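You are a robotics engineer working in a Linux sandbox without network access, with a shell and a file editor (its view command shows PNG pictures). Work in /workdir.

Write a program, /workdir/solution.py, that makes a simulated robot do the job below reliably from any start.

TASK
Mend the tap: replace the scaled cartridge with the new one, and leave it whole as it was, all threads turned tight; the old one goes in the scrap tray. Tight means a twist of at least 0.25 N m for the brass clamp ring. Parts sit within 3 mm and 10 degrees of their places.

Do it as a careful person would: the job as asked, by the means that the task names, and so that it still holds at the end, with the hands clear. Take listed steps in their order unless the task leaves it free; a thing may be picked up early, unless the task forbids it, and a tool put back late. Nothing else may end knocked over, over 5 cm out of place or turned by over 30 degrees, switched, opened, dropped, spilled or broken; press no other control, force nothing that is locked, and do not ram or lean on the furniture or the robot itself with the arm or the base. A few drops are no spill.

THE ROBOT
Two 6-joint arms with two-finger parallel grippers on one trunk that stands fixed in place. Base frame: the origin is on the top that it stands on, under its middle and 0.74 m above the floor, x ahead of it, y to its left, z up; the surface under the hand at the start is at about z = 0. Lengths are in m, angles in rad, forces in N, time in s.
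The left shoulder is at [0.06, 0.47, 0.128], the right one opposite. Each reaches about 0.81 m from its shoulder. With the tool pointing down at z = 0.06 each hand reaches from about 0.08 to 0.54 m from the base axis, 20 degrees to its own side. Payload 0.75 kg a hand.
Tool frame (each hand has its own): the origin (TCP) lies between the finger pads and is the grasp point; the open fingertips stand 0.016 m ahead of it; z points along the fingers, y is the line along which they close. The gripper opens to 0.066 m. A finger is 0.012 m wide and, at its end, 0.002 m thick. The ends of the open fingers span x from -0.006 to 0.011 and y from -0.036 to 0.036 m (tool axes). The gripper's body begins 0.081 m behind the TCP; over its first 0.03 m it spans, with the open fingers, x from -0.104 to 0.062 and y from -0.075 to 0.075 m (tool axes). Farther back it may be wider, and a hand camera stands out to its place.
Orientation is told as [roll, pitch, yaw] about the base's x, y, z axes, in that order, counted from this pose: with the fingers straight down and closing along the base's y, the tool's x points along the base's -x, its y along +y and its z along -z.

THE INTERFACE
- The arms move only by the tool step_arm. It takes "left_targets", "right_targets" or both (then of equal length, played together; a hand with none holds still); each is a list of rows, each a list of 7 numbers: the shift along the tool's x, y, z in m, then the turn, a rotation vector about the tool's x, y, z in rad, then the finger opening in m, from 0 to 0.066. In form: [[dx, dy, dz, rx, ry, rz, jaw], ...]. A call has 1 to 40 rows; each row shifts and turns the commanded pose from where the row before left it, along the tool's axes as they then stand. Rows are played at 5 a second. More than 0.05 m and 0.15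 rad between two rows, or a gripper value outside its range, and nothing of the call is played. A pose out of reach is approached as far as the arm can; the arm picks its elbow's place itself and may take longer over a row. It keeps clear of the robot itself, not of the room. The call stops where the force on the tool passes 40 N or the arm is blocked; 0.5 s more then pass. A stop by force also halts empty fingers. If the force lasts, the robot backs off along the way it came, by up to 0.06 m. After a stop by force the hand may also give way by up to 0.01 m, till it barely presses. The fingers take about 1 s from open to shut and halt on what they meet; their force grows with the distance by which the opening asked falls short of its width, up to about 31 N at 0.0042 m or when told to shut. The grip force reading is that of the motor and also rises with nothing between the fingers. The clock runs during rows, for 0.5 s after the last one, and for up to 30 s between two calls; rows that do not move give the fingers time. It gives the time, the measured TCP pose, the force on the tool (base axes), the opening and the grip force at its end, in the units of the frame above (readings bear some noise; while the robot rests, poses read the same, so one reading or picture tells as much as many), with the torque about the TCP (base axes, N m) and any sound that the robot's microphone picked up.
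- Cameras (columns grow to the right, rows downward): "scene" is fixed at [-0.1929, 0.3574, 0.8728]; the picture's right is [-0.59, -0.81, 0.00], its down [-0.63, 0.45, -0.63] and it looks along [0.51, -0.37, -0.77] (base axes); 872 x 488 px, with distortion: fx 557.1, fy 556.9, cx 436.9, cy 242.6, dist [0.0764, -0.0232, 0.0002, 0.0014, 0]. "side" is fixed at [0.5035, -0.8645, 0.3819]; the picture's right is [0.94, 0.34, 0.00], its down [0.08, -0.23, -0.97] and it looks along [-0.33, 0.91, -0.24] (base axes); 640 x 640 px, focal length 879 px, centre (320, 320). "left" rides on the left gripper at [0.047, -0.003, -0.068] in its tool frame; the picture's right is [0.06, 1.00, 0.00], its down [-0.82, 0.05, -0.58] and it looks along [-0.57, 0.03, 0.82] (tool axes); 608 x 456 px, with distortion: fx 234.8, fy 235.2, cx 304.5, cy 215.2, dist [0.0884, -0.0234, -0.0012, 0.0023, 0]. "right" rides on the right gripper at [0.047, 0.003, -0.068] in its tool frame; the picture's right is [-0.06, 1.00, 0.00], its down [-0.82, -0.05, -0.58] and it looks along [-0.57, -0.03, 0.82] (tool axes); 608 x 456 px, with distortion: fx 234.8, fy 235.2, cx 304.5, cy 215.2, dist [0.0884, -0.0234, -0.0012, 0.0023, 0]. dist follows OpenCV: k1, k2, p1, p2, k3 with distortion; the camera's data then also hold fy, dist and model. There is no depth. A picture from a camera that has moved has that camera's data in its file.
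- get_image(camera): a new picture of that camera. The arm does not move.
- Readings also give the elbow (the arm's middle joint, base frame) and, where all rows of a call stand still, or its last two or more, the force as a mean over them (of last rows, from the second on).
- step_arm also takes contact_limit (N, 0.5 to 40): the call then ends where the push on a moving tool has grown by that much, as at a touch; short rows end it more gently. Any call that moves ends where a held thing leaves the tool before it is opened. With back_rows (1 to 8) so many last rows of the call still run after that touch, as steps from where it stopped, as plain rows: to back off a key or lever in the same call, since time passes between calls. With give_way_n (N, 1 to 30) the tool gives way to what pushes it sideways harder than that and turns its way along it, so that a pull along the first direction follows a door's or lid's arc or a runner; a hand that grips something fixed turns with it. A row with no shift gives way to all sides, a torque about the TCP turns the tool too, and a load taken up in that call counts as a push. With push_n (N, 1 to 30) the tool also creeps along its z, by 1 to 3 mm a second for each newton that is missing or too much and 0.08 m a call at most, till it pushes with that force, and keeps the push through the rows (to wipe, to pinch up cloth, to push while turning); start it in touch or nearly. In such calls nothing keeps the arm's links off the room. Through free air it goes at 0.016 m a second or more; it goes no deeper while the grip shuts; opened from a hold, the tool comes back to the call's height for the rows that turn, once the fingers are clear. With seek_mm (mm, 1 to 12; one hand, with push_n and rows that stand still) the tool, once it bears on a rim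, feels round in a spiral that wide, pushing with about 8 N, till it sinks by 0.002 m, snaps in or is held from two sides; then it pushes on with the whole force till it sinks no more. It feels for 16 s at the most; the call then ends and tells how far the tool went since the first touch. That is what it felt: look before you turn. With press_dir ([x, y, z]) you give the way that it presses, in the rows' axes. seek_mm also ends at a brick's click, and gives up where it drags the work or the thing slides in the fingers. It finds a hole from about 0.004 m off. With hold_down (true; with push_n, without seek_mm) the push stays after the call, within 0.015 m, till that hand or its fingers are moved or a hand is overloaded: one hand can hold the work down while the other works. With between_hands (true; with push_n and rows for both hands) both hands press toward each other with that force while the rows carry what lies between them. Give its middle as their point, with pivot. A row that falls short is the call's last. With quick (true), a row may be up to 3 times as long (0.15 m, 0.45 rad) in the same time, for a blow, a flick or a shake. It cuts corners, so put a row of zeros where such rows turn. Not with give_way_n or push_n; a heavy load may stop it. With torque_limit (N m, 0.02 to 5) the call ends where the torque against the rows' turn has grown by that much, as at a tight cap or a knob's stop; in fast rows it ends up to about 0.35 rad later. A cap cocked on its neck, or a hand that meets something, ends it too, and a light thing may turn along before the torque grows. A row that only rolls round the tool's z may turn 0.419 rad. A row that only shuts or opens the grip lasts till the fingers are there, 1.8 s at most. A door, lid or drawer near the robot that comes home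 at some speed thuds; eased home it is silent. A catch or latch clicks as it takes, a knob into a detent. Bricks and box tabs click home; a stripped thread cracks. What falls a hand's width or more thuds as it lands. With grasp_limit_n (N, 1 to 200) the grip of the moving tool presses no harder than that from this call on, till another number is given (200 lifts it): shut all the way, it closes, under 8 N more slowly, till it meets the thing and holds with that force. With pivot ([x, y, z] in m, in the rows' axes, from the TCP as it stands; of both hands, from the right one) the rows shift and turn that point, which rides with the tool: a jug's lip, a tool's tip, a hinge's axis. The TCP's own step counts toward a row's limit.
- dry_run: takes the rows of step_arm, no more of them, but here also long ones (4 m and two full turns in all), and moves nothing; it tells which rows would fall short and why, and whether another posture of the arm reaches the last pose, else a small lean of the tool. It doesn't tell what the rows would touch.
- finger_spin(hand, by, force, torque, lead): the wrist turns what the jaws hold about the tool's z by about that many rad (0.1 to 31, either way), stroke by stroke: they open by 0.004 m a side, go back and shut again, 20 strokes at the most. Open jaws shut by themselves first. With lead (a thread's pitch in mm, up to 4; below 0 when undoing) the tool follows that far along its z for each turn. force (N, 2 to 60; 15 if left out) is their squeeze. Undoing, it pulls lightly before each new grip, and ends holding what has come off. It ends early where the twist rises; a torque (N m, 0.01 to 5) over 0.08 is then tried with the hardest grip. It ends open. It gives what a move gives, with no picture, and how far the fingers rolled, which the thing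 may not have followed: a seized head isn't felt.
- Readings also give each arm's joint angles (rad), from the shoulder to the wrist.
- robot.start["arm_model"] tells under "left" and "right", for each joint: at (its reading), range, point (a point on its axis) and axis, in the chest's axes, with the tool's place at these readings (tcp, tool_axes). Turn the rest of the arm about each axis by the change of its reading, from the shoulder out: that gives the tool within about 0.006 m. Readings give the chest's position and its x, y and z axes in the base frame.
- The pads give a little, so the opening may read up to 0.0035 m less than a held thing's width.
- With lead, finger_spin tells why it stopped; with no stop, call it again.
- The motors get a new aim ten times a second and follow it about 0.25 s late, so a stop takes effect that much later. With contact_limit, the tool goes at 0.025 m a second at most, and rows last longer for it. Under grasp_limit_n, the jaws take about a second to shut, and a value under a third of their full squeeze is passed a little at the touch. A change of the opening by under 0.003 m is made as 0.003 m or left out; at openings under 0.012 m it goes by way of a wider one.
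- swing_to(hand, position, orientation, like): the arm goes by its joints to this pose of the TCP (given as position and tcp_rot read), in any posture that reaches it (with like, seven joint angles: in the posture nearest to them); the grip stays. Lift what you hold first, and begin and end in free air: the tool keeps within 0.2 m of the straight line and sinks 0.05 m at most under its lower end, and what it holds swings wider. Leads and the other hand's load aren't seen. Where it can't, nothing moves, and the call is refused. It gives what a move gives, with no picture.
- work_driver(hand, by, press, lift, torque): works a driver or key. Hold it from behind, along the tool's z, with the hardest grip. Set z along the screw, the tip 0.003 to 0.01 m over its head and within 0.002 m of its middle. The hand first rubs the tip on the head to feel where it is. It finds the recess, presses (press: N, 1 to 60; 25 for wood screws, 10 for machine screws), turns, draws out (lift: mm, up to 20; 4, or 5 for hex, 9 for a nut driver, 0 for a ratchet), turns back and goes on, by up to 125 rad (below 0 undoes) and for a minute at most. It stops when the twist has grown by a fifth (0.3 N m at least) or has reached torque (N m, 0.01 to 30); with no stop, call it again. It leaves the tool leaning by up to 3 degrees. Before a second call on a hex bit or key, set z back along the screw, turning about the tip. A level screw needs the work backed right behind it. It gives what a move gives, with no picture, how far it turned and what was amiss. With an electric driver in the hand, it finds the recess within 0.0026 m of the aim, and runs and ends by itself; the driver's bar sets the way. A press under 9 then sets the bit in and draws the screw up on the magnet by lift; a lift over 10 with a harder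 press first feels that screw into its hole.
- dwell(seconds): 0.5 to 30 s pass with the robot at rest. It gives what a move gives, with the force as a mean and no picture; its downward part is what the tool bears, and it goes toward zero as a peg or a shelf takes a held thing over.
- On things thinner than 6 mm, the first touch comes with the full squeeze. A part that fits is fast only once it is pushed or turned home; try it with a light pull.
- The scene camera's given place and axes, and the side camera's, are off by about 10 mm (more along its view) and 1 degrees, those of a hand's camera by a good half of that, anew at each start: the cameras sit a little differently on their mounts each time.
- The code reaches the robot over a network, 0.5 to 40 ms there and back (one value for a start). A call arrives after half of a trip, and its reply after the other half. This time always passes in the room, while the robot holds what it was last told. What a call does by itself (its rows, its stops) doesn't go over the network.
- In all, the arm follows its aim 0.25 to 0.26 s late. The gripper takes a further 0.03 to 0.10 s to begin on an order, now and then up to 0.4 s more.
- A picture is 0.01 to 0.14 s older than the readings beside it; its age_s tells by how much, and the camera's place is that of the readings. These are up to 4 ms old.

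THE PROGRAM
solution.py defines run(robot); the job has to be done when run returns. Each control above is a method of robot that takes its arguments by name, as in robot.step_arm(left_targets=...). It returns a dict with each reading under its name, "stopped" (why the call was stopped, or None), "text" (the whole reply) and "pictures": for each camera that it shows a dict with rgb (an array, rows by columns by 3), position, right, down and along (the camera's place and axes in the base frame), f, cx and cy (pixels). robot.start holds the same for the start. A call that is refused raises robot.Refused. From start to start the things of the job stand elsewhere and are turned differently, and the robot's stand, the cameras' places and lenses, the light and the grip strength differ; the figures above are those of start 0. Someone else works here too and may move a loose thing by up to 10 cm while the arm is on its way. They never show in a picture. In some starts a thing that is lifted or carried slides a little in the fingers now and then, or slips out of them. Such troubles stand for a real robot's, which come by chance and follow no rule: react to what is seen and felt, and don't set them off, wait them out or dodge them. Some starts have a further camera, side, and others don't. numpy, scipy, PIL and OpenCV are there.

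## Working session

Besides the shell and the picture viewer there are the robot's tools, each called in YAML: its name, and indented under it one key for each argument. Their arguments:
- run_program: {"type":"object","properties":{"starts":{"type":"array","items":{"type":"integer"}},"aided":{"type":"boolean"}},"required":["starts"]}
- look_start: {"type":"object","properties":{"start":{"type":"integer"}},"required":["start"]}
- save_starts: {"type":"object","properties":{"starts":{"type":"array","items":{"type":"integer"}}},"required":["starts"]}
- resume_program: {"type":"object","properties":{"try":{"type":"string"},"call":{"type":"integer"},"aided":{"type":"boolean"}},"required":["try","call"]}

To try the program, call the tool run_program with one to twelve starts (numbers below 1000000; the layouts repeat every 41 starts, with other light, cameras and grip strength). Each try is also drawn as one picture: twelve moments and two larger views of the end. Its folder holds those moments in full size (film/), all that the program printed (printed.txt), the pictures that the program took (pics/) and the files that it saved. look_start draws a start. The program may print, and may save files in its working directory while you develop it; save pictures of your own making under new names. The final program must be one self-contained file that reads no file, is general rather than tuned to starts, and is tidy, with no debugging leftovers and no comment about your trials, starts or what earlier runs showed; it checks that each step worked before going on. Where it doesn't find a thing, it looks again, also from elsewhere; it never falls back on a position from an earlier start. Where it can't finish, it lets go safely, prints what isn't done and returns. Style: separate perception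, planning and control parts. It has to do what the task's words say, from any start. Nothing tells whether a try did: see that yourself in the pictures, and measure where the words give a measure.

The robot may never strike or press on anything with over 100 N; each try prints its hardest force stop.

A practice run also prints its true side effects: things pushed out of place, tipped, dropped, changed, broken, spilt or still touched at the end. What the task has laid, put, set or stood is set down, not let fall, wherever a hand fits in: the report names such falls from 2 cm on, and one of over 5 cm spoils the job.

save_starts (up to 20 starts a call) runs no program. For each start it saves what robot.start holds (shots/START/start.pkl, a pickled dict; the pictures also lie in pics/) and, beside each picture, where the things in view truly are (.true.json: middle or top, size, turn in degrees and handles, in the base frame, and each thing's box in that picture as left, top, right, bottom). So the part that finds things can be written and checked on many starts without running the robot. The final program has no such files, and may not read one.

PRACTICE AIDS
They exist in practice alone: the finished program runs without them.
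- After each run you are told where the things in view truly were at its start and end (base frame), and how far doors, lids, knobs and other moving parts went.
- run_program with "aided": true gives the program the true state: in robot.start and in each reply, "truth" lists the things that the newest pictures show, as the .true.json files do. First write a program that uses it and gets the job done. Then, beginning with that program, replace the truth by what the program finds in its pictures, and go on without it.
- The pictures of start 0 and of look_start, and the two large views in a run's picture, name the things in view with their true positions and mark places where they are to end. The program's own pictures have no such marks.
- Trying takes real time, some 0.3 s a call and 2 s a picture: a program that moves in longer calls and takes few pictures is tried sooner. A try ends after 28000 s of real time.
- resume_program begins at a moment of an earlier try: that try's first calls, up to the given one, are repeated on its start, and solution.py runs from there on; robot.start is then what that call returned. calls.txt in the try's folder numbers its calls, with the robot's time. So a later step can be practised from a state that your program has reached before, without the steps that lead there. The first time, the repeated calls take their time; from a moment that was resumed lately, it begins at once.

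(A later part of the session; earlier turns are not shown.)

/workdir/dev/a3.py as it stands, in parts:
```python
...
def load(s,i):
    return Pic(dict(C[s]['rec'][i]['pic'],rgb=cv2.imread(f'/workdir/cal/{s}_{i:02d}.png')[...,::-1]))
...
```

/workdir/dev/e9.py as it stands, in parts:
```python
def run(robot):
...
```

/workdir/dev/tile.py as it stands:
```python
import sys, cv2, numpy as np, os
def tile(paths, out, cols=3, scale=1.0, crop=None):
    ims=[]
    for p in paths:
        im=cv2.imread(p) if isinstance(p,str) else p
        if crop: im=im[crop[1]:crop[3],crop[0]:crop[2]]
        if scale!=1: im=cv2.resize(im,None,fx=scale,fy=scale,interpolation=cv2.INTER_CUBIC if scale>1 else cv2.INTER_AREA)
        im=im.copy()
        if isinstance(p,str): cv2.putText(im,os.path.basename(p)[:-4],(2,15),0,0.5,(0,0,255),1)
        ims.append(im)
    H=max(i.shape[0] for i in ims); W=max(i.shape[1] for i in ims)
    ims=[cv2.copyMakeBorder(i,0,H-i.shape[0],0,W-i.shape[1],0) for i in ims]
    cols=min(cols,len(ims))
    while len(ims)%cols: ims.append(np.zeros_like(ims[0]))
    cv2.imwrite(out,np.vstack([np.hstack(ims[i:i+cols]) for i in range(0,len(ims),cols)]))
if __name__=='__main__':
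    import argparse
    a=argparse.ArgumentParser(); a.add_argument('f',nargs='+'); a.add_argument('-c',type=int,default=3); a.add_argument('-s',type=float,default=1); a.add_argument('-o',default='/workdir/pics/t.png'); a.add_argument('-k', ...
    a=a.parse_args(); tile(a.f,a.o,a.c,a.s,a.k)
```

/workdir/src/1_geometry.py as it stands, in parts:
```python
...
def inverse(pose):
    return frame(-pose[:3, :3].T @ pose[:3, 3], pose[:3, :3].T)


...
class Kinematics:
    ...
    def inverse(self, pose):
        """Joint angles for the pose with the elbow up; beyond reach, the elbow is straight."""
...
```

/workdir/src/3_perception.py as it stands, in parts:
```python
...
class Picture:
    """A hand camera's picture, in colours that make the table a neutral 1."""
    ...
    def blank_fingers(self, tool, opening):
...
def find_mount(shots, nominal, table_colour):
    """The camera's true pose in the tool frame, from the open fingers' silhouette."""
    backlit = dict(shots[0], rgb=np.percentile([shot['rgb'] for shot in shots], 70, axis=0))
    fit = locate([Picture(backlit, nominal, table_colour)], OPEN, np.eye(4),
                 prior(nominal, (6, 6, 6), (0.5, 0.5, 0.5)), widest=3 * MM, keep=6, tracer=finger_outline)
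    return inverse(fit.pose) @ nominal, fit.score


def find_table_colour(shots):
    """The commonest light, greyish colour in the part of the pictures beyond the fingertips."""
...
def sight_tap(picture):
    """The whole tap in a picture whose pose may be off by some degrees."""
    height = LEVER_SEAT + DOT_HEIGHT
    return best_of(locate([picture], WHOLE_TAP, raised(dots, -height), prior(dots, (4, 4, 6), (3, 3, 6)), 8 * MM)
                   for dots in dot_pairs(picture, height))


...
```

```bash
cd /workdir; cat src/2_shapes.py; cat src/3_perception.py
```

```text
# ---------------------------------------------------------------------------------------------
# Shapes: each thing is a few convex solids whose edges can be looked for in a picture
# ---------------------------------------------------------------------------------------------

# How a solid's colour differs from its surroundings, in red, green and blue.
ANY = np.zeros(3)
DARK = -np.ones(3) / np.sqrt(3)
BLUE = np.array([-1.0, 0.0, 1.0]) / np.sqrt(2)
BRASS = np.array([1.0, 1.0, -2.0]) / np.sqrt(6)
RED = np.array([2.0, -1.0, -1.0]) / np.sqrt(6)

Outline = namedtuple('Outline', 'points normals tints depths')


class Solid:
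    """A convex solid. One that is not traced only hides what lies behind it."""

    def __init__(self, vertices, tint=ANY, creases=False, traced=True):
        self.vertices, self.tint, self.traced = np.array(vertices, float), tint, traced
        hull = ConvexHull(self.vertices)
        self.planes = np.unique(hull.equations.round(7), axis=0)
        face, corner = np.nonzero(hull.neighbors > np.arange(len(hull.neighbors))[:, None])
        faces = hull.equations[np.c_[face, hull.neighbors[face, corner]]]
        ends = self.vertices[hull.simplices[face[:, None], (corner[:, None] + [1, 2]) % 3]]
        bend = np.sum(faces[:, 0, :3] * faces[:, 1, :3], 1)
        real = bend < 1 - 1e-7
        self.faces, self.ends, self.sharp = faces[real], ends[real], creases & (bend[real] < 0.5)
        self.depth = np.sort(np.ptp(self.vertices, axis=0))[1] / 2

    def outline(self, eye):
        """Evenly spread points on the silhouette and the creases, as seen from the eye."""
        facing = self.faces[..., :3] @ eye + self.faces[..., 3] > 0
        rim = facing[:, 0] != facing[:, 1]
        edges = np.flatnonzero(rim | (facing[:, 0] & self.sharp))
        rays = unit(self.ends[edges] - eye)
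        run = np.r_[0, np.cumsum(norm(rays[:, 0] - rays[:, 1]))]
        count = int(np.clip(run[-1] / 0.02, 10, 130))
        place = np.interp((np.arange(count) + 0.5) / count * run[-1], run, np.arange(len(run)))
        edge = edges[place.astype(int)]
        start, step = self.ends[edge, 0], self.ends[edge, 1] - self.ends[edge, 0]
        points = start + step * (place % 1)[:, None]
        normals = unit(np.cross(step, points - eye))
        normals *= np.sign(np.sum(normals * (points - self.vertices.mean(0)), 1))[:, None]
        return Outline(points, normals, np.outer(rim[edge], self.tint), np.full(count, self.depth))

    def hides(self, points, eye):
        near = points + 1.5 * MM * unit(eye - points)
        here = near @ self.planes[:, :3].T + self.planes[:, 3] - 0.3 * MM
        there = self.planes[:, :3] @ eye + self.planes[:, 3] - 0.3 * MM
        crossing = here / np.where(here == there, 1e-9, here - there)
        enter = np.where(here > 0, np.where(there > 0, 2, crossing), 0).max(1)
        leave = np.where((here <= 0) & (there > 0), crossing, 1).min(1)
        return enter < leave


def outline_of(shape, eye):
    """The edge points of a list of solids that the eye can see."""
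    pieces = []
    for solid in shape:
        if solid.traced:
            piece = solid.outline(eye)
            free = np.ones(len(piece.points), bool)
            for other in shape:
                if other is not solid:
                    free &= ~other.hides(piece.points, eye)
            pieces.append([field[free] for field in piece])
    return Outline(*map(np.concatenate, zip(*pieces)))


def turned(profile, centre=(0, 0), **style):
    """A solid of revolution; the profile lists radius and height in mm."""
    angles = np.arange(40) * np.pi / 20
    return Solid([(MM * (centre[0] + r * np.cos(a)), MM * (centre[1] + r * np.sin(a)), MM * z)
                  for r, z in profile for a in angles], **style)


def disc(radius, height, **style):
    return turned([(radius, height - 0.1), (radius, height)], **style)


def block(xs, ys, zs, **style):
    """A box; the bounds are in mm."""
    return Solid(MM * np.array(list(product(xs, ys, zs))), **style)


def lifted(shape, height):
    return [Solid(solid.vertices + height * Z, solid.tint, solid.sharp.any(), solid.traced)
            for solid in shape]


# The tap's frame lies on the table under its axis; the slot is at +x and the spout at -y.
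PLATE = block((-80, 80), (-75, 75), (4, 12), tint=DARK)
TAP_BODY = [turned([(30.5, 12), (30.5, 98)], traced=False),
            block((-20, 20), (-118, 0), (38, 73), traced=False)]
DOT_HEIGHT = 24.5 * MM
DOT_SPACING = 12 * MM
LEVER_SEAT = 138 * MM
DOTS = [disc(2.5, 24.5, centre=(6, 0), tint=RED), disc(2.5, 24.5, centre=(-6, 0), tint=BLUE)]
WHOLE_TAP = [PLATE, *TAP_BODY, turned([(30, 98), (30, 136)], traced=False),
             turned([(22, 136), (22, 162)], traced=False),
             block((-15, 15), (-102, 0), (151, 162), traced=False), *lifted(DOTS, LEVER_SEAT)]

# One finger's silhouette in the tool frame, counted from its gripping face: a point far up the
# back, the two corners of the tip, and a point far up the face.
FINGER = MM * np.array([[15.6, 17.3, -19.6], [8.9, 0.2, 16.1], [-1.0, -0.2, 14.9], [-25.1, 6.6, -49.8]])
OPEN = 66 * MM


# ---------------------------------------------------------------------------------------------
# Perception
# ---------------------------------------------------------------------------------------------

Fit = namedtuple('Fit', 'pose score count information')
Prior = namedtuple('Prior', 'pivot spread')   # standard deviations of a twist in the pivot's frame


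def prior(pivot, shifts, turns):
    """A prior with its shifts given in mm and its turns in degrees."""
    return Prior(pivot, np.r_[np.multiply(shifts, MM), np.multiply(turns, DEG)])


def sample(image, pixels):
    flat = pixels.reshape(-1, 2).astype(np.float32)
    grid = np.resize(flat, (len(flat) // 512 + 1, 512, 2))
    values = cv2.remap(image, grid, None, cv2.INTER_LINEAR, borderMode=cv2.BORDER_REPLICATE)
    return values.reshape(-1, *image.shape[2:])[:len(flat)].reshape(pixels.shape[:-1] + image.shape[2:])


def finger_points(opening, side):
    return (FINGER + opening / 2 * Y) * [1, side, 1]


class Picture:
    """A hand camera's picture, in colours that make the table a neutral 1."""

    def __init__(self, data, pose, table_colour):
        self.pose = pose
        self.focal = np.array([data['f'], data.get('fy', data['f'])])
        self.centre = np.array([data['cx'], data['cy']])
        self.lens = np.array(data.get('dist', np.zeros(5)), float)
        self.colours = cv2.GaussianBlur(np.float32(data['rgb']) / np.float32(table_colour), (0, 0), 0.6)
        self.free = np.zeros(self.colours.shape[:2], np.uint8)
        self.free[3:-3, 3:-3] = 1

    @property
    def eye(self):
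        return self.pose[:3, 3]

    def project(self, points):
        x, y, z = np.moveaxis(transform(inverse(self.pose), points), -1, 0)
        z = np.maximum(z, 0.3 * np.hypot(x, y) + 1e-6)
        x, y = x / z, y / z
        r = np.minimum(x * x + y * y, 3.2)
        k1, k2, p1, p2, k3 = self.lens
        gain = 1 + r * (k1 + r * (k2 + r * k3))
        return self.centre + self.focal * np.stack([x * gain + 2 * p1 * x * y + p2 * (r + 2 * x * x),
                                                    y * gain + 2 * p2 * x * y + p1 * (r + 2 * y * y)], -1)

    def on_level(self, pixels, height):
        """Where the rays through these pixels meet a level plane."""
        matrix = np.array([[self.focal[0], 0, self.centre[0]], [0, self.focal[1], self.centre[1]], [0, 0, 1]])
        plane = cv2.undistortPointsIter(np.reshape(np.float64(pixels), (-1, 1, 2)), matrix, self.lens,
                                        None, None, (3, 30, 1e-9))[:, 0]
        rays = np.c_[plane, np.ones(len(plane))] @ self.pose[:3, :3].T
        return self.eye + rays * ((height - self.eye[2]) / np.minimum(rays[:, 2], -1e-3))[:, None]

    def shows(self, pixels):
        return sample(self.free, pixels) > 0

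    def _blank(self, polygon, margin):
        polygon = np.int32(np.round(polygon))
        cv2.fillPoly(self.free, [polygon], 0)
        cv2.polylines(self.free, [polygon], True, 0, 2 * margin + 1)

    def blank_fingers(self, tool, opening):
        for side in (-1, 1):
            back, tip, toe, face = self.project(transform(tool, finger_points(opening, side)))
            base = tip + 0.7 * (back - tip) + (0, -12 if opening < 0.03 else 0)
            self._blank([tip + 9 * (back - tip), tip, toe, toe + 4 * (face - toe),
                         self.centre + (side * 2000, 2000)], 3)
            if opening < 0.05:
                self._blank([base, base + (side * 600, 0), base + (side * 600, 600)], 3)

    def blank_shape(self, shape, pose, margin=3):
        for solid in shape:
            pixels = self.project(transform(pose, solid.vertices))
            self._blank(cv2.convexHull(np.float32(pixels))[:, 0], margin)

    def contrast(self, inner, outer, tints):
        """How well the step in colour between two pixels fits an edge with this tint."""
        step = sample(self.colours, inner) - sample(self.colours, outer)
        return np.where(tints.any(-1), np.sum(step * tints, -1), 0.7 * norm(step))

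    def edges_near(self, pixels, normals, tints, reach):
        """The offset of the best edge along each normal, and its contrast."""
        offsets = np.arange(-reach - 0.5, reach + 0.6, 0.5)
        line = pixels[:, None] + normals[:, None] * offsets[:, None]
        along, half = (normals[:, ::-1] * [1, -1])[:, None], 0.8 * normals[:, None]
        strength = np.mean([self.contrast(line + k * along - half, line + k * along + half, tints[:, None])
                            for k in (-1, 0, 1)], 0)
        before, here, after = strength[:, :-2], strength[:, 1:-1], strength[:, 2:]
        peaks = np.where((here >= before) & (here > after), here, 0)
        best = np.arange(len(pixels)), np.argmax(np.sqrt(peaks.clip(0)) * (1 - 0.6 * (offsets[1:-1] / reach)**2), 1)
        shift = 0.25 * (before - after) / np.minimum(before - 2 * here + after, -1e-9)
        return offsets[1:-1][best[1]] + shift[best].clip(-0.5, 0.5), peaks[best]


class Matcher:
    """Fits a shape to pictures, starting from a guess of its pose."""

    def __init__(self, pictures, shape, guess, belief, tracer=outline_of):
        self.pictures, self.shape, self.guess, self.belief, self.tracer = pictures, shape, guess, belief, tracer
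        self.in_pivot = inverse(belief.pivot) @ guess

    def pose(self, twist):
        return self.belief.pivot @ motion(twist) @ self.in_pivot

    def outlines(self, twist):
        """For each picture, the outline in the pivot's frame."""
        for picture in self.pictures:
            outline = self.tracer(self.shape, transform(inverse(self.pose(twist)), picture.eye))
            yield picture, outline._replace(points=transform(self.in_pivot, outline.points),
                                            normals=outline.normals @ self.in_pivot[:3, :3].T)

    def pixels(self, picture, points, twists):
        moved = points @ np.swapaxes(Rotation.from_rotvec(twists[..., 3:]).as_matrix(), -1, -2)
        return picture.project(transform(self.belief.pivot, moved + twists[..., None, :3]))

    def doubt(self, twists):
        return 0.004 * np.sum((twists / self.belief.spread)**2, -1)

    def scores(self, around, twists, band):
        """How well each twist fits, judged across a band of this half width along the edges."""
        total, count, expected = 0, 0, 0
        for picture, outline in self.outlines(around):
            every = slice(None, None, max(1, len(outline.points) // 70))
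            points, tints = outline.points[every], outline.tints[every]
            across = (outline.normals * np.minimum(band, outline.depths)[:, None])[every]
            inner, outer = self.pixels(picture, points - across, twists), self.pixels(picture, points + across, twists)
            shown = picture.shows(inner) & picture.shows(outer)
            total += np.sum(shown * np.tanh(picture.contrast(inner, outer, tints) / 0.25), 1)
            count += shown.sum(1)
            expected += len(points)
        return total / (count + 0.25 * expected + 1) - self.doubt(twists)

    def search(self, widest, keep):
        """Promising twists, found by sampling ever closer round the best so far."""
        random = np.random.default_rng(0)
        points = np.vstack([outline.points for _, outline in self.outlines(np.zeros(6))])
        effect = np.r_[1, 1, 1, [np.sqrt(np.mean(norm(np.cross(axis, points))**2)) for axis in np.eye(3)]]
        finest = 1.2 * min(norm(p.eye - self.guess[:3, 3]) / p.focal[0] for p in self.pictures)
        spread, twists = self.belief.spread, [np.zeros(6)]
        band = np.clip(0.6 * np.max(spread * effect), finest, widest)
        while True:
            count = int(np.clip(12 * np.prod(1 + 1.5 * spread * effect / band), 150, 16000))
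            found = []
            for around in twists:
                tried = around + np.r_[np.zeros((1, 6)), random.normal(size=(count, 6))] * spread
                found += zip(self.scores(around, tried, band), tried)
            twists = []
            for _, twist in sorted(found, key=lambda entry: -entry[0])[:300]:
                if len(twists) < keep and all(norm((twist - other) * effect) > band for other in twists):
                    twists.append(twist)
            if band <= finest:
                return twists
            spread = np.minimum(self.belief.spread, 0.7 * band / effect)
            band = max(band / 2, finest)

    def refine(self, twist):
        """Pulls the outline onto the nearest edges."""
        stiffness = np.diag(self.belief.spread**-2.0)
        for reach in (4, 3, 2, 2):
            matches = []
            for picture, outline in self.outlines(twist):
                pixels = self.pixels(picture, outline.points, twist)
                normals = unit(self.pixels(picture, outline.points + 0.1 * MM * outline.normals, twist) - pixels)
                shown = picture.shows(pixels)
                if shown.any():
                    points, pixels, normals = outline.points[shown], pixels[shown], normals[shown]
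                    offsets, strength = picture.edges_near(pixels, normals, outline.tints[shown], reach)
                    matches.append((picture, points, pixels + offsets[:, None] * normals, normals, strength))
            if not matches:
                return Fit(self.guess, 0.0, 0, 0 * stiffness), twist
            trust = np.tanh(np.concatenate([match[4] for match in matches]) / 0.12)
            for scale in (0.6 * reach, 0.4 * reach, 0.3 * reach):
                misses, slopes = jacobian(lambda step: np.concatenate([
                    np.sum((self.pixels(picture, points, twist + step) - targets) * normals, 1)
                    for picture, points, targets, normals, _ in matches]), 6)
                weights = trust / (1 + (misses / scale)**2)**2
                information = slopes.T @ (slopes * weights[:, None])
                twist = twist - np.linalg.solve(information + stiffness,
                                                slopes.T @ (weights * misses) + stiffness @ twist)
        score = np.sum(trust * np.exp(-(misses / 0.9)**2)) / (len(trust) + 5)
        return Fit(self.pose(twist), score - self.doubt(twist), len(trust), information), twist


def locate(pictures, shape, guess, belief, widest=6 * MM, keep=4, **options):
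    """The best fit of the shape near the guess; its score runs from about 0 to 1."""
    matcher = Matcher(pictures, shape, guess, belief, **options)
    fits = [matcher.refine(twist)[0] for twist in matcher.search(widest, keep)]
    return max(fits, key=lambda fit: fit.score)


def best_of(fits):
    return max(fits, key=lambda fit: fit.score, default=Fit(np.eye(4), 0.0, 0, np.zeros((6, 6))))


def finger_outline(opening, eye):
    points, normals = [], []
    for side in (-1, 1):
        corners = finger_points(opening, side)
        for start, end, shares in ((1, 0, np.linspace(0.08, 1, 22)), (1, 2, np.linspace(0.25, 0.75, 6)),
                                   (2, 3, np.linspace(0.05, 1, 26))):
            step = corners[end] - corners[start]
            points.append(corners[start] + np.outer(shares, step))
            normal = unit(np.cross(step, points[-1] - eye))
            normals.append(normal * np.sign(normal @ (corners[start] - corners.mean(0)))[:, None])
    count = sum(map(len, points))
    return Outline(np.vstack(points), np.vstack(normals), np.tile(DARK, (count, 1)), np.full(count, 5 * MM))


def find_mount(shots, nominal, table_colour):
    """The camera's true pose in the tool frame, from the open fingers' silhouette."""
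    backlit = dict(shots[0], rgb=np.percentile([shot['rgb'] for shot in shots], 70, axis=0))
    fit = locate([Picture(backlit, nominal, table_colour)], OPEN, np.eye(4),
                 prior(nominal, (6, 6, 6), (0.5, 0.5, 0.5)), widest=3 * MM, keep=6, tracer=finger_outline)
    return inverse(fit.pose) @ nominal, fit.score


def find_table_colour(shots):
    """The commonest light, greyish colour in the part of the pictures beyond the fingertips."""
    pixels = np.float32([shot['rgb'][:len(shot['rgb']) // 3:3, ::3] for shot in shots]).reshape(-1, 3)
    pixels = pixels[(pixels.min(1) > 60) & (pixels.max(1) < 252)]
    hues = np.log(pixels[:, [0, 2]] / pixels[:, [1]])
    centre = np.median(hues, 0)
    for reach in (0.15, 0.1, 0.06, 0.04):
        alike = norm(hues - centre) < reach
        centre = np.median(hues[alike], 0) if alike.any() else centre
    return np.median(pixels[alike] if alike.any() else pixels, 0)


def spots(picture, tint, count=25):
    """The pixels and strengths of small spots of a colour."""
    channel = picture.colours @ np.float32(tint)
    blobs = np.max([cv2.GaussianBlur(channel, (0, 0), size) - cv2.GaussianBlur(channel, (0, 0), 2.2 * size)
                    for size in (1.4, 2.8)], 0)
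    rows, columns = np.nonzero((blobs == cv2.dilate(blobs, np.ones((7, 7)))) & (blobs > 0.012) & (picture.free > 0))
    best = np.argsort(-blobs[rows, columns])[:count]
    return np.c_[columns, rows][best], blobs[rows, columns][best]


def dot_pairs(picture, height, count=3):
    """Level poses at which the lever's red and blue dot may lie, the likeliest first."""
    (reds, red_strength), (blues, blue_strength) = spots(picture, RED), spots(picture, BLUE)
    if not len(reds) or not len(blues):
        return []
    reds, blues = picture.on_level(reds, height)[:, None], picture.on_level(blues, height)[None]
    merit = np.minimum.outer(red_strength, blue_strength) * np.exp(-((norm(reds - blues) - DOT_SPACING) / (4 * MM))**2)
    best = np.unravel_index(np.argsort(-merit, axis=None)[:count], merit.shape)
    return [upright(middle, np.arctan2(span[1], span[0]))
            for middle, span, value in zip((reds + blues)[best] / 2, (reds - blues)[best], merit[best]) if value > 0.008]


def sight_tap(picture):
    """The whole tap in a picture whose pose may be off by some degrees."""
    height = LEVER_SEAT + DOT_HEIGHT
    return best_of(locate([picture], WHOLE_TAP, raised(dots, -height), prior(dots, (4, 4, 6), (3, 3, 6)), 8 * MM)
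                   for dots in dot_pairs(picture, height))


Sighting = namedtuple('Sighting', 'joints tap_in_camera weight')


def sighting(joints, picture, fit):
    """A fit of the whole tap as a measurement of the pose of its dots in the camera's frame."""
    dots = inverse(picture.pose) @ fit.pose @ frame((LEVER_SEAT + DOT_HEIGHT) * Z)
    scatter = np.linalg.inv(3 * fit.information + np.eye(6)) + np.diag(np.repeat([0.3 * MM, 0.08 * DEG], 3)**2)
    return Sighting(joints, dots, np.linalg.cholesky(np.linalg.inv(scatter)).T)


def calibrate(kinematics, mount, sightings, tap):
    """The joints' offsets, the camera's mount and the tap's pose that explain the sightings."""
    spread = np.r_[np.multiply((1.5, 0.4, 0.4, 3, 3, 3, 0.4, 0.4, 0.3), DEG), 0.4 * MM, 0.4 * MM, 0.4 * MM, 1, 1, 1]

    def unpack(state):
        return (state[:6], frame(state[9:12]) @ turn(state[6:9], FINGER[1, 2] * Z) @ mount,
                tap @ upright((*state[12:14], 0), state[14]))

    def misses(state):
        offsets, camera, stand = unpack(state)
        dots = stand @ frame((LEVER_SEAT + DOT_HEIGHT) * Z)
        return np.concatenate([
            seen.weight @ twist_of(inverse(kinematics.forward(seen.joints + offsets) @ camera @ seen.tap_in_camera) @ dots)
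            for seen in sightings])

    state = np.zeros(len(spread))
    for scale in (1e4, 300, 100, 30, 10, 6, 6):
        miss, slopes = jacobian(lambda step: misses(state + step), len(state))
        errors = np.sum(miss.reshape(-1, 6)**2, 1)
        weights = np.repeat(1 / (1 + errors / scale), 6)
        state -= np.linalg.solve(slopes.T @ (slopes * weights[:, None]) + np.diag(spread**-2),
                                 slopes.T @ (weights * miss) + state / spread**2)
    return (*unpack(state), np.sum(errors < 25))
```

```bash
cd /workdir; cat dev/dbg.py dev/b1.py dev/xlib.py
```

```text
np.set_printoptions(precision=4, suppress=True, linewidth=200)
def overlay(picture, items, zoom=None, size=480, tracer=None):
    """items: (shape, pose, colour); returns BGR image"""
    im = np.clip(picture.colours * 190, 0, 255).astype(np.uint8)[..., ::-1].copy()
    im[picture.free == 0] = im[picture.free == 0] * 0.8 + np.array([25, 0, 0])
    allp = []
    for shape, pose, col in items:
        tr = finger_outline if isinstance(shape, float) else outline_of
        o = tr(shape, transform(inverse(pose), picture.eye)); allp.append((picture.project(transform(pose, o.points)), col))
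    x0 = y0 = 0; k = 1
    if zoom:
        P = allp[-1][0]; P = P[(P[:, 0] > 0) & (P[:, 0] < 608) & (P[:, 1] > 0) & (P[:, 1] < 456)] if zoom is True else np.array(zoom)
        if len(P) == 0: P = np.array([[0, 0], [607, 455]])
        c = (P.min(0) + P.max(0)) / 2; r = max(np.ptp(P, axis=0).max() / 2 + 14, 30); k = size / (2 * r); x0, y0 = c - r
        im = cv2.warpAffine(im, np.array([[k, 0, -k * x0], [0, k, -k * y0]]), (size, size), flags=cv2.INTER_CUBIC)
    for P, col in allp:
        for u in (P - [x0, y0]) * k:
            if np.abs(u).max() < 5000: cv2.circle(im, tuple(np.int32(np.round(u * 8))), 9, col, -1, cv2.LINE_AA, 3)
    return im
def fmt(T):
    return '[%s mm, lean %s, yaw %.1f]' % ((T[:3, 3] * 1000).round(1), np.degrees(np.arcsin(T[:2, 2])).round(1), np.degrees(yaw_of(T)))
def tws(T):
    v = twist_of(T); return '%s mm %s deg' % ((v[:3] * 1000).round(1), np.degrees(v[3:]).round(2))
import glob,pickle,time,sys
sys.path.insert(0,'/workdir/dev')
for f in sorted(glob.glob('/workdir/src/[123]_*.py'))+['/workdir/dev/dbg.py']: exec(compile(open(f).read(),f,'exec'))
from tile import tile
C=pickle.load(open('/workdir/dev/calib.pkl','rb'))
ims=[]
for s in C:
  for i0,h in ((0,'left'),(35,'right')):
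    R=C[s]['rec']; K=Kinematics(C[s]['model'][h],frame((0,0,0.1281)))
    idx=[i0+k for k in (4,6,10,13,14,15,16,17,20,24)]
    shots=[dict(R[i]['pic'],rgb=cv2.imread(f'/workdir/cal/{s}_{i:02d}.png')[...,::-1]) for i in idx]
    t0=time.time(); col=find_table_colour(shots); nominal=inverse(R[i0]['Tr'])@R[i0]['Tc']
    mount,sc=find_mount(shots[:5],nominal,col); t1=time.time()
    S=[];scs=[]
    for i,sh in zip(idx,shots):
        p=Picture(sh,R[i]['Tr']@mount,col); p.blank_fingers(R[i]['Tr'],OPEN); f=sight_tap(p); scs.append(round(float(f.score),2))
        if f.score>0.55: S.append(sighting(K.inverse(R[i]['Tr']),p,f)); tap=upright(f.pose[:3,3]*[1,1,0],yaw_of(f.pose))
        if f.score<0.7: ims.append(overlay(p,[(WHOLE_TAP,f.pose,(0,255,0))],True,300))
    off,m2,tap,n=calibrate(K,mount,S,tap)
    print(s,h,col,'mount',tws(inverse(nominal)@mount),round(sc,2),'%.1fs %.1fs'%(t1-t0,time.time()-t1),scs,'\n    ',np.degrees(off).round(2),tws(m2@inverse(mount)),tws(inverse(C[s]['Tt'])@tap),n,len(S))
tile(ims[:24],'/workdir/pics/t.png',6)
import pickle, time, os
import numpy as np
from scipy.spatial.transform import Rotation as Rot
np.set_printoptions(precision=4, suppress=True, linewidth=200)
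R0 = np.diag([-1.0, 1.0, -1.0])
def rpy2R(r): return Rot.from_euler('xyz', r).as_matrix() @ R0
def R2rpy(R): return Rot.from_matrix(R @ R0).as_euler('xyz')
def Rz(a): return Rot.from_rotvec([0, 0, a]).as_matrix()
def rv(R): return Rot.from_matrix(R).as_rotvec()
def ex(v): return Rot.from_rotvec(v).as_matrix()
LOG = []
class X:
    def __init__(s, robot):
        s.robot = robot; s.last = dict(robot.start); s.truth = {}
        s.cmd = {}
        s.jaw = {}
        s.note(robot.start, 'start', {})
        for h in ('left', 'right'):
            s.cmd[h] = s.pose(h); s.jaw[h] = s.last[h + '_width']
    def note(s, r, name, args):
        for k, v in r.items(): s.last[k] = v
        for t in r.get('truth', []) or []:
            s.truth[t['name']] = t
        LOG.append((name, args, r, {h: (c[0].copy(), c[1].copy()) for h, c in s.cmd.items()}))
        return r
    def call(s, name, **a):
        return s.note(getattr(s.robot, name)(**a), name, a)
    def pose(s, h): return np.array(s.last[h + '_position']), rpy2R(s.last[h + '_tcp_rot'])
    def rows(s, h, p1, R1, jaw, step=0.03, turn=0.12):
        p0, Ra = s.cmd[h]
        w = rv(Ra.T @ R1)
        n = int(max(1, np.ceil(np.linalg.norm(p1 - p0) / step), np.ceil(np.linalg.norm(w) / turn)))
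        rows = []
        for i in range(n):
            Ri = Ra @ ex(w * i / n)
            rows.append([float(v) for v in (*(Ri.T @ (p1 - p0) / n), *(w / n), jaw)])
        return rows
    def go(s, h, p=None, R=None, jaw=None, step=0.03, turn=0.12, still=0, **kw):
        p = s.cmd[h][0] if p is None else np.array(p, float)
        R = s.cmd[h][1] if R is None else R
        if jaw is not None: s.jaw[h] = jaw
        rows = s.rows(h, p, R, s.jaw[h], step, turn) + [[0] * 6 + [s.jaw[h]]] * still
        s.cmd[h] = (p, R)
        for i in range(0, len(rows), 40):
            r = s.call('step_arm', **{h + '_targets': rows[i:i + 40]}, **kw)
            if r['stopped']: break
        return r
    def rel(s, h, d, **kw): return s.go(h, s.cmd[h][0] + np.array(d), **kw)
    def show(s, h, tag=''):
        p, R = s.pose(h); L = s.last
        print(f"{tag:14s} t={L['time']:.1f} p={p} rpy={np.degrees(R2rpy(R)).round(2)} dp={(1000*(p-s.cmd[h][0])).round(1)} dr={np.degrees(rv(R@s.cmd[h][1].T)).round(2)} F={L[h+'_ft_force']} M={L[h+'_moment']} w={L[h+'_width']} g={L[h+'_finger_force']} stop={L['stopped']}")
    def tshow(s, *names):
        for n in names or s.truth:
            t = s.truth.get(n)
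            if t: print('   ', {k: v for k, v in t.items() if k != 'box'})
    def pic(s, c): return s.call('get_image', camera=c)
    def save(s):
        pickle.dump(LOG, open('log.pkl', 'wb'))
    def settle(s, h, p, R=None, n=4, tol=0.001, **kw):
        p = np.array(p, float); R = s.cmd[h][1] if R is None else R
        s.go(h, p, R, still=1, **kw)
        for i in range(n):
            q, Q = s.pose(h)
            e = p - q; w = rv(R @ Q.T)
            if np.linalg.norm(e) < tol and np.linalg.norm(w) < 0.01: break
            s.go(h, s.cmd[h][0] + 0.7 * e, ex(0.7 * w) @ s.cmd[h][1], still=1)
    def txt(s):
        print('   |', ' | '.join(l for l in s.last['text'].split('\n') if not l.startswith(('left_', 'right_', 'chest', 'time'))))
    def roll(s, h, a, dz=0.0, jaw=None, turn=0.4, **kw):
        """turn by a (CCW from above positive) about the commanded tool axis; dz up"""
        if jaw is not None: s.jaw[h] = jaw
        n = int(np.ceil(abs(a) / turn))
        p, R = s.cmd[h]
        s.cmd[h] = (p - R[:, 2] * dz, R @ ex([0, 0, -a]))
        return s.call('step_arm', **{h + '_targets': [[0, 0, -dz / n, 0, 0, -a / n, s.jaw[h]]] * n}, **kw)
```

```bash
cd /workdir; sed -i 's/DOTS = \[disc(2.5, 24.5, centre=(6, 0), tint=RED), disc(2.5, 24.5, centre=(-6, 0), tint=BLUE)\]/DOTS = [disc(2.5, 24.5, centre=(-6, 0), tint=RED), disc(2.5, 24.5, centre=(6, 0), tint=BLUE)]/' src/2_shapes.py; sed -i 's/(reds - blues)\[best\]/(blues - reds)[best]/' src/3_perception.py; time python dev/b1.py; cat shots/0/pics/000_scene.true.json | head -c 3000
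```

```text
1 left [170. 174. 165.] mount [1.4 4.3 1.2] mm [0.03 0.53 0.36] deg 0.93 1.5s 34.2s [0.74, 0.73, 0.76, 0.82, 0.78, 0.81, 0.33, 0.11, 0.81, 0.83] 
     [-0.    0.19 -0.26 -3.42  0.96 -3.17] [-0.3 -0.2  0.2] mm [ 0.07 -0.18  0.03] deg [-1.   8.8  0. ] mm [0.   0.   1.12] deg 8 8
1 right [161. 165. 160.] mount [ 9.7 -1.3  3.6] mm [-0.28 -0.16 -0.09] deg 0.93 1.4s 35.7s [0.8, 0.71, 0.76, 0.48, 0.46, 0.78, 0.37, 0.45, 0.76, 0.77] 
     [-0.    0.01  0.46 -3.27 -2.65 -1.45] [ 0.2 -0.1  0. ] mm [-0.21 -0.2  -0.01] deg [16.   7.2  0. ] mm [ 0.    0.   -1.02] deg 6 6
8 left [178. 194. 191.] mount [-6.8  1.8 -0.4] mm [-0.31  0.29 -0.15] deg 0.93 1.3s 32.4s [0.7, 0.73, 0.74, 0.69, 0.68, 0.7, 0.63, 0.14, 0.56, 0.76] 
     [-0.   -0.01 -0.1   1.76 -0.43 -1.88] [-0.4 -0.1  0.1] mm [ 0.18 -0.19  0.02] deg [-0.5 -6.   0. ] mm [ 0.    0.   -0.77] deg 8 9
8 right [179. 188. 183.] mount [ 5.8 -1.7  8.2] mm [ 0.02 -0.19 -0.  ] deg 0.93 1.4s 34.8s [0.84, 0.71, 0.83, 0.78, 0.75, 0.82, 0.81, 0.76, 0.83, 0.82] 
     [-0.   -0.13 -0.28  2.3   0.99 -1.53] [ 0.2 -0.5 -0.2] mm [-0.37 -0.1  -0.02] deg [-10.8  -1.1   0. ] mm [0.   0.   0.58] deg 10 10
14 left [186. 184. 171.] mount [7.5 3.  2.4] mm [ 0.58  0.08 -0.3 ] deg 0.93 1.5s 32.6s [0.75, 0.66, 0.82, 0.82, 0.72, 0.78, 0.8, 0.69, 0.8, 0.84] 
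     [-0.    0.15 -0.35  1.63 -0.62 -0.76] [ 0.  -0.1 -0.2] mm [ 0.24 -0.07  0.01] deg [3.3 1.3 0. ] mm [ 0.    0.   -0.59] deg 9 10
14 right [167. 171. 163.] mount [-3.6 -1.3 -2.5] mm [-0.04 -0.06 -0.  ] deg 0.94 1.5s 36.0s [0.74, 0.81, 0.74, 0.8, 0.75, 0.83, 0.8, 0.77, 0.77, 0.84] 
     [-0.    0.   -0.38  1.38 -1.07 -3.14] [-0.1 -0.5 -0.1] mm [-0.38 -0.06 -0.03] deg [-3.  -2.3  0. ] mm [0.   0.   0.14] deg 10 10
37 left [175. 180. 183.] mount [ 1.6 -1.2  2.3] mm [-0.3   0.17 -0.46] deg 0.93 1.4s 31.9s [0.75, 0.66, 0.55, 0.32, 0.55, 0.54, 0.7, 0.33, 0.66, 0.52] 
     [ 0.   -0.29  0.18 -1.55  2.17  0.75] [ 0.4 -0.  -0. ] mm [ 0.12 -0.2  -0.01] deg [-4.3 -6.4  0. ] mm [0.   0.   0.28] deg 5 6
37 right [156. 159. 162.] mount [ 0.1 -2.   4.4] mm [-0.4   1.03 -0.39] deg 0.75 1.2s 37.6s [0.76, 0.13, 0.47, 0.18, 0.19, 0.7, 0.68, 0.33, 0.73, 0.74] 
     [ 0.   -0.71 -0.36  2.63  2.16  0.39] [-0.1  0.1 -0.3] mm [ 0.25 -0.02  0.  ] deg [-10.4 -13.5   0. ] mm [0.   0.   0.89] deg 4 5
{"time_s": 0.0, "things": [{"name": "spare basin tap", "centre": [0.226, 0.099, 0.055], "size": [0.16, 0.19, 0.11], "yaw": -75.0, "tilt": 0, "foot_top_z": [0.0, 0.11], "box": [342, 298, 466, 391]}, {"name": "new cartridge", "centre": [0.302, 0.354, 0.042], "size": [0.038, 0.035, 0.068], "yaw": -153.0, "tilt": 0, "foot_top_z": [0.008, 0.076], "box": [240, 368, 269, 400]}, {"name": "chrome dome", "centre": [0.245, 0.105, 0.117], "size": [0.058, 0.058, 0.038], "yaw": -75.0, "tilt": 0, "foot_top_z": [0.098, 0.136], "box": [382, 283, 419, 319]}, {"name": "chrome lever", "centre": [0.207, 0.094, 0.15], "size": [0.042, 0.121, 0.024], "yaw": -75.0, "tilt": 0, "foot_top_z": [0.138, 0.162], "box": [385, 272, 455, 322]}, {"name": "scrap", "top": [0.244, -0.141, 0.004], "size": [0.144, 0.114], "yaw": -81.0}, {"name":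 "cartridge board", "centre": [0.257, 0.362, 0.004], "size": [0.12, 0.12, 0.008], "yaw": -61.0, "tilt": 0, "foot_top_z": [0.0, 0.008], "box": [210, 369, 320, 469]}, {"name": "tap leaflet", "centre": [0.527, 0.162, 0.133], "size": [0.42, 0.193, 0.265], "yaw": -81.0, "tilt": 0, "foot_top_z": [0.0, 0.265], "box": [120, 74, 409, 350]}, {"name": "blue shorts", "centre": [0.539, -0.299, 0.033], "corners": [[0.446, -0.225, 0.034], [0.501, -0.449, 0.002], [0.62, -0.423, 0.003], [0.593, -0.194, 0.001]], "top_z": 0.115, "own_corners": [[0.493, -0.289, 0.001], [0.502, -0.419, 0.001], [0.607, -0.417, 0.006], [0.632, -0.269, 0.002]], "lies_open": 0.18, "neck": [0.559, -0.375, 0.001], "box": [423, 102, 535, 177]}]}
real	4m47.311s
user	4m40.204s
sys	0m21.806s
```

View /workdir/start0/pics/000_scene.png

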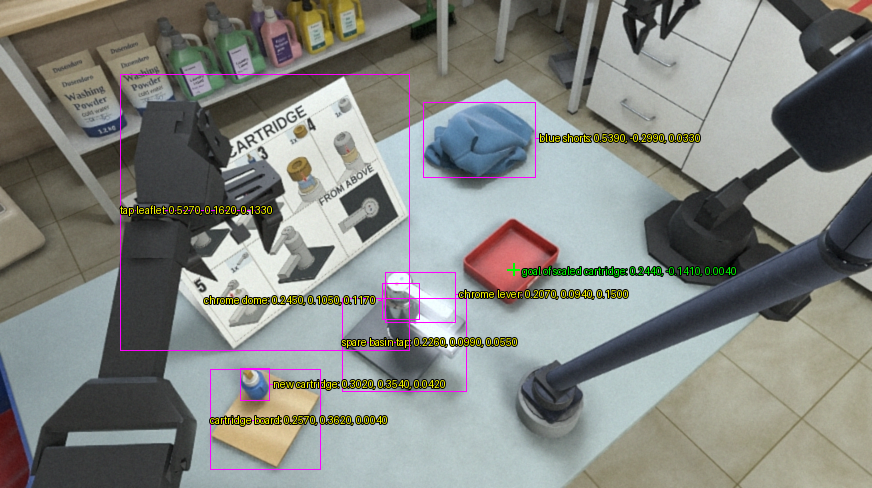

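View /workdir/pics/t.png

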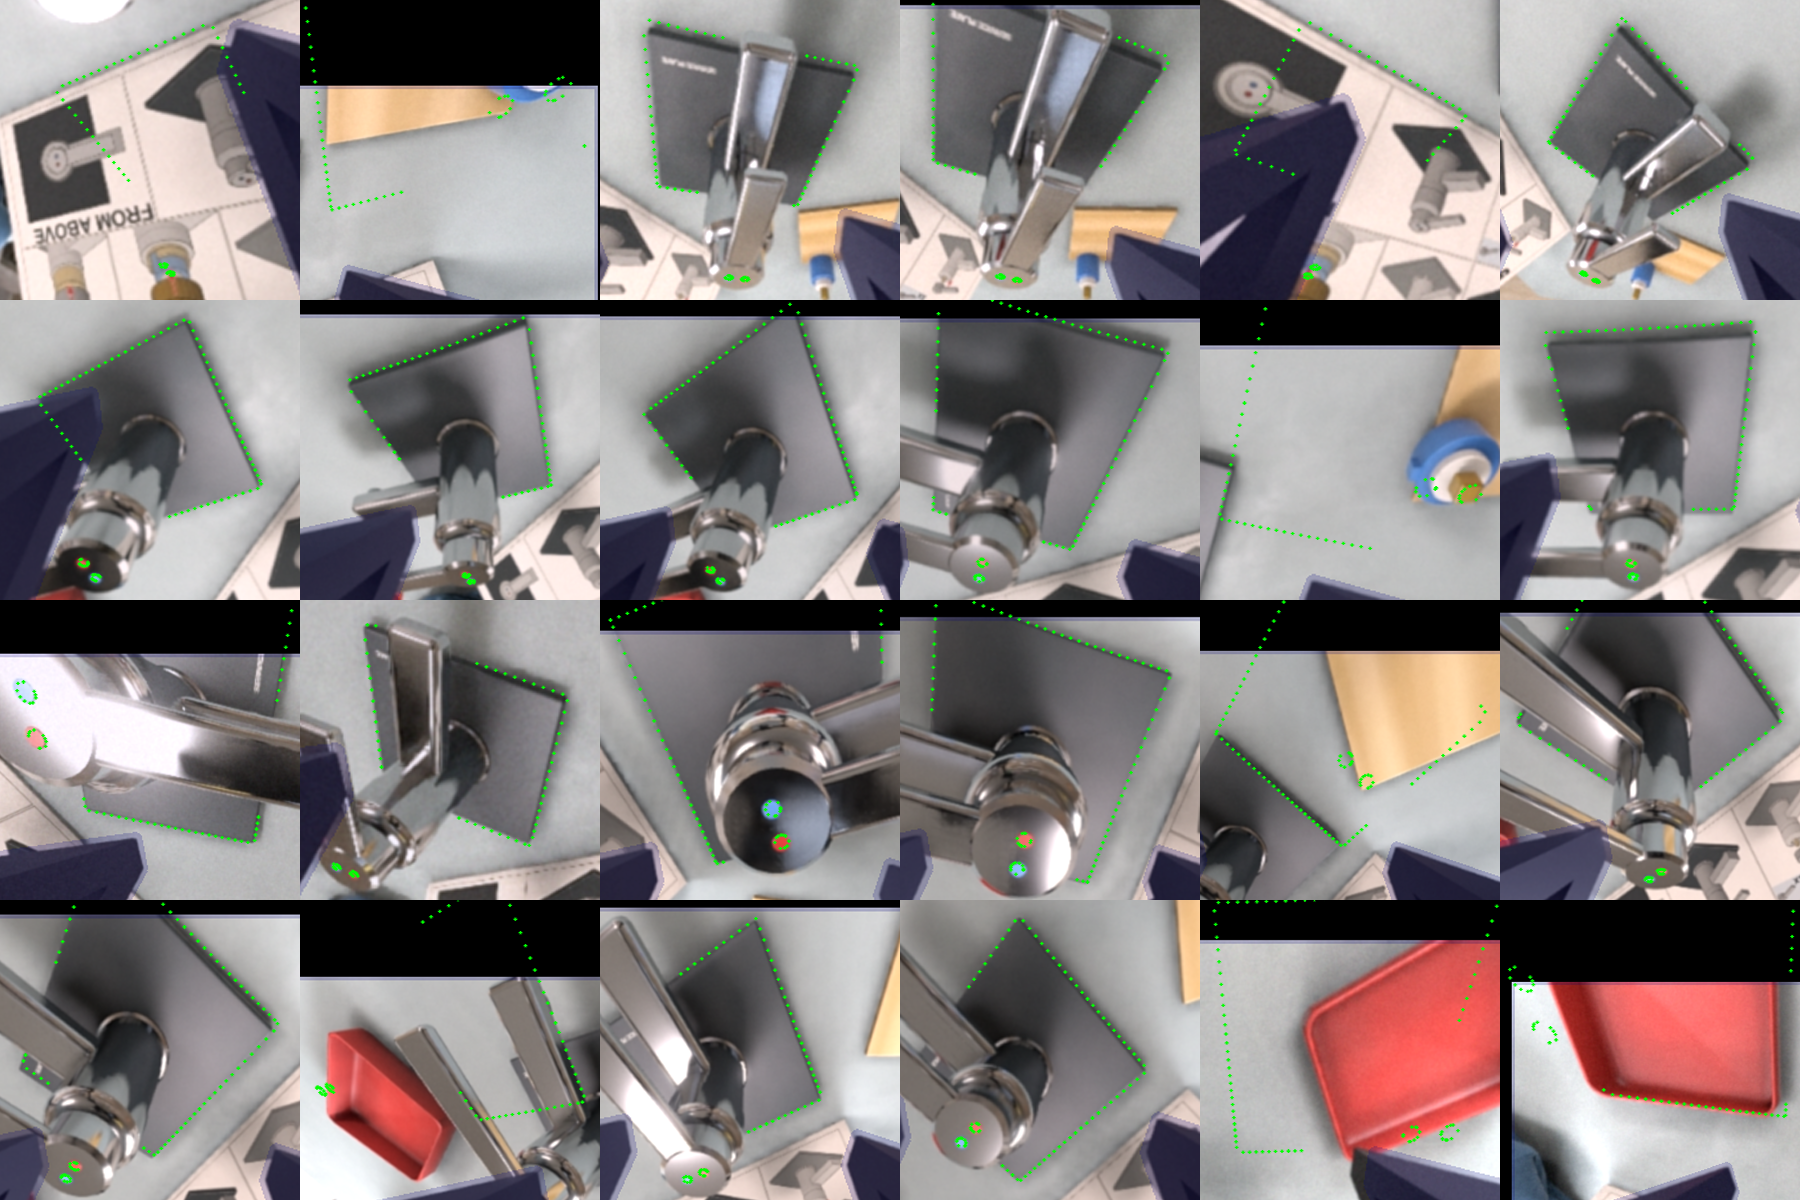

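```bash
cd /workdir; cat > dev/b2.py <<'E'
import glob,pickle,time,sys,cProfile,pstats
sys.path.insert(0,'/workdir/dev')
for f in sorted(glob.glob('/workdir/src/[123]_*.py'))+['/workdir/dev/dbg.py']: exec(compile(open(f).read(),f,'exec'))
C=pickle.load(open('/workdir/dev/calib.pkl','rb'))
s=8;i0=0;h='left';R=C[s]['rec']
idx=[i0+k for k in (4,6,10,13,14)]
shots=[dict(R[i]['pic'],rgb=cv2.imread(f'/workdir/cal/{s}_{i:02d}.png')[...,::-1]) for i in idx]
col=find_table_colour(shots); nominal=inverse(R[i0]['Tr'])@R[i0]['Tc']
mount,sc=find_mount(shots[:5],nominal,col)
def go():
  for i,sh in zip(idx,shots):
    p=Picture(sh,R[i]['Tr']@mount,col); p.blank_fingers(R[i]['Tr'],OPEN); f=sight_tap(p); print(f.score)
cProfile.run('go()','/tmp/prof'); pstats.Stats('/tmp/prof').sort_stats('tottime').print_stats(14)
E
python dev/b2.py | cut -c1-150
```

```text
0.7025122554264882
0.7311438720760955
0.7384811882636778
0.6847519759087844
0.6833032897846144
Thu Dec 31 18:58:57 2026    /tmp/prof

         1835866 function calls (1835686 primitive calls) in 16.337 seconds

   Ordered by: internal time
   List reduced from 198 to 14 due to restriction <14>

   ncalls  tottime  percall  cumtime  percall filename:lineno(function)
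     5800    5.446    0.001    7.132    0.001 /workdir/src/3_perception.py:43(project)
    12380    3.017    0.000    3.017    0.000 /workdir/src/1_geometry.py:51(transform)
    39839    2.168    0.000    2.168    0.000 {method 'reduce' of 'numpy.ufunc' objects}
     5790    1.827    0.000   10.559    0.002 /workdir/src/3_perception.py:119(pixels)
     2220    0.819    0.000    0.819    0.000 {remap}
      855    0.428    0.001    3.352    0.004 /workdir/src/3_perception.py:83(contrast)
       15    0.356    0.024   15.397    1.026 /workdir/src/3_perception.py:140(search)
     9490    0.302    0.000    0.377    0.000 {built-in method builtins.sorted}
     6540    0.236    0.000    0.236    0.000 {method 'astype' of 'numpy.ndarray' objects}
     8190    0.222    0.000    0.332    0.000 /workdir/src/2_shapes.py:48(hides)
      135    0.161    0.001   14.625    0.108 /workdir/src/3_perception.py:126(scores)
```

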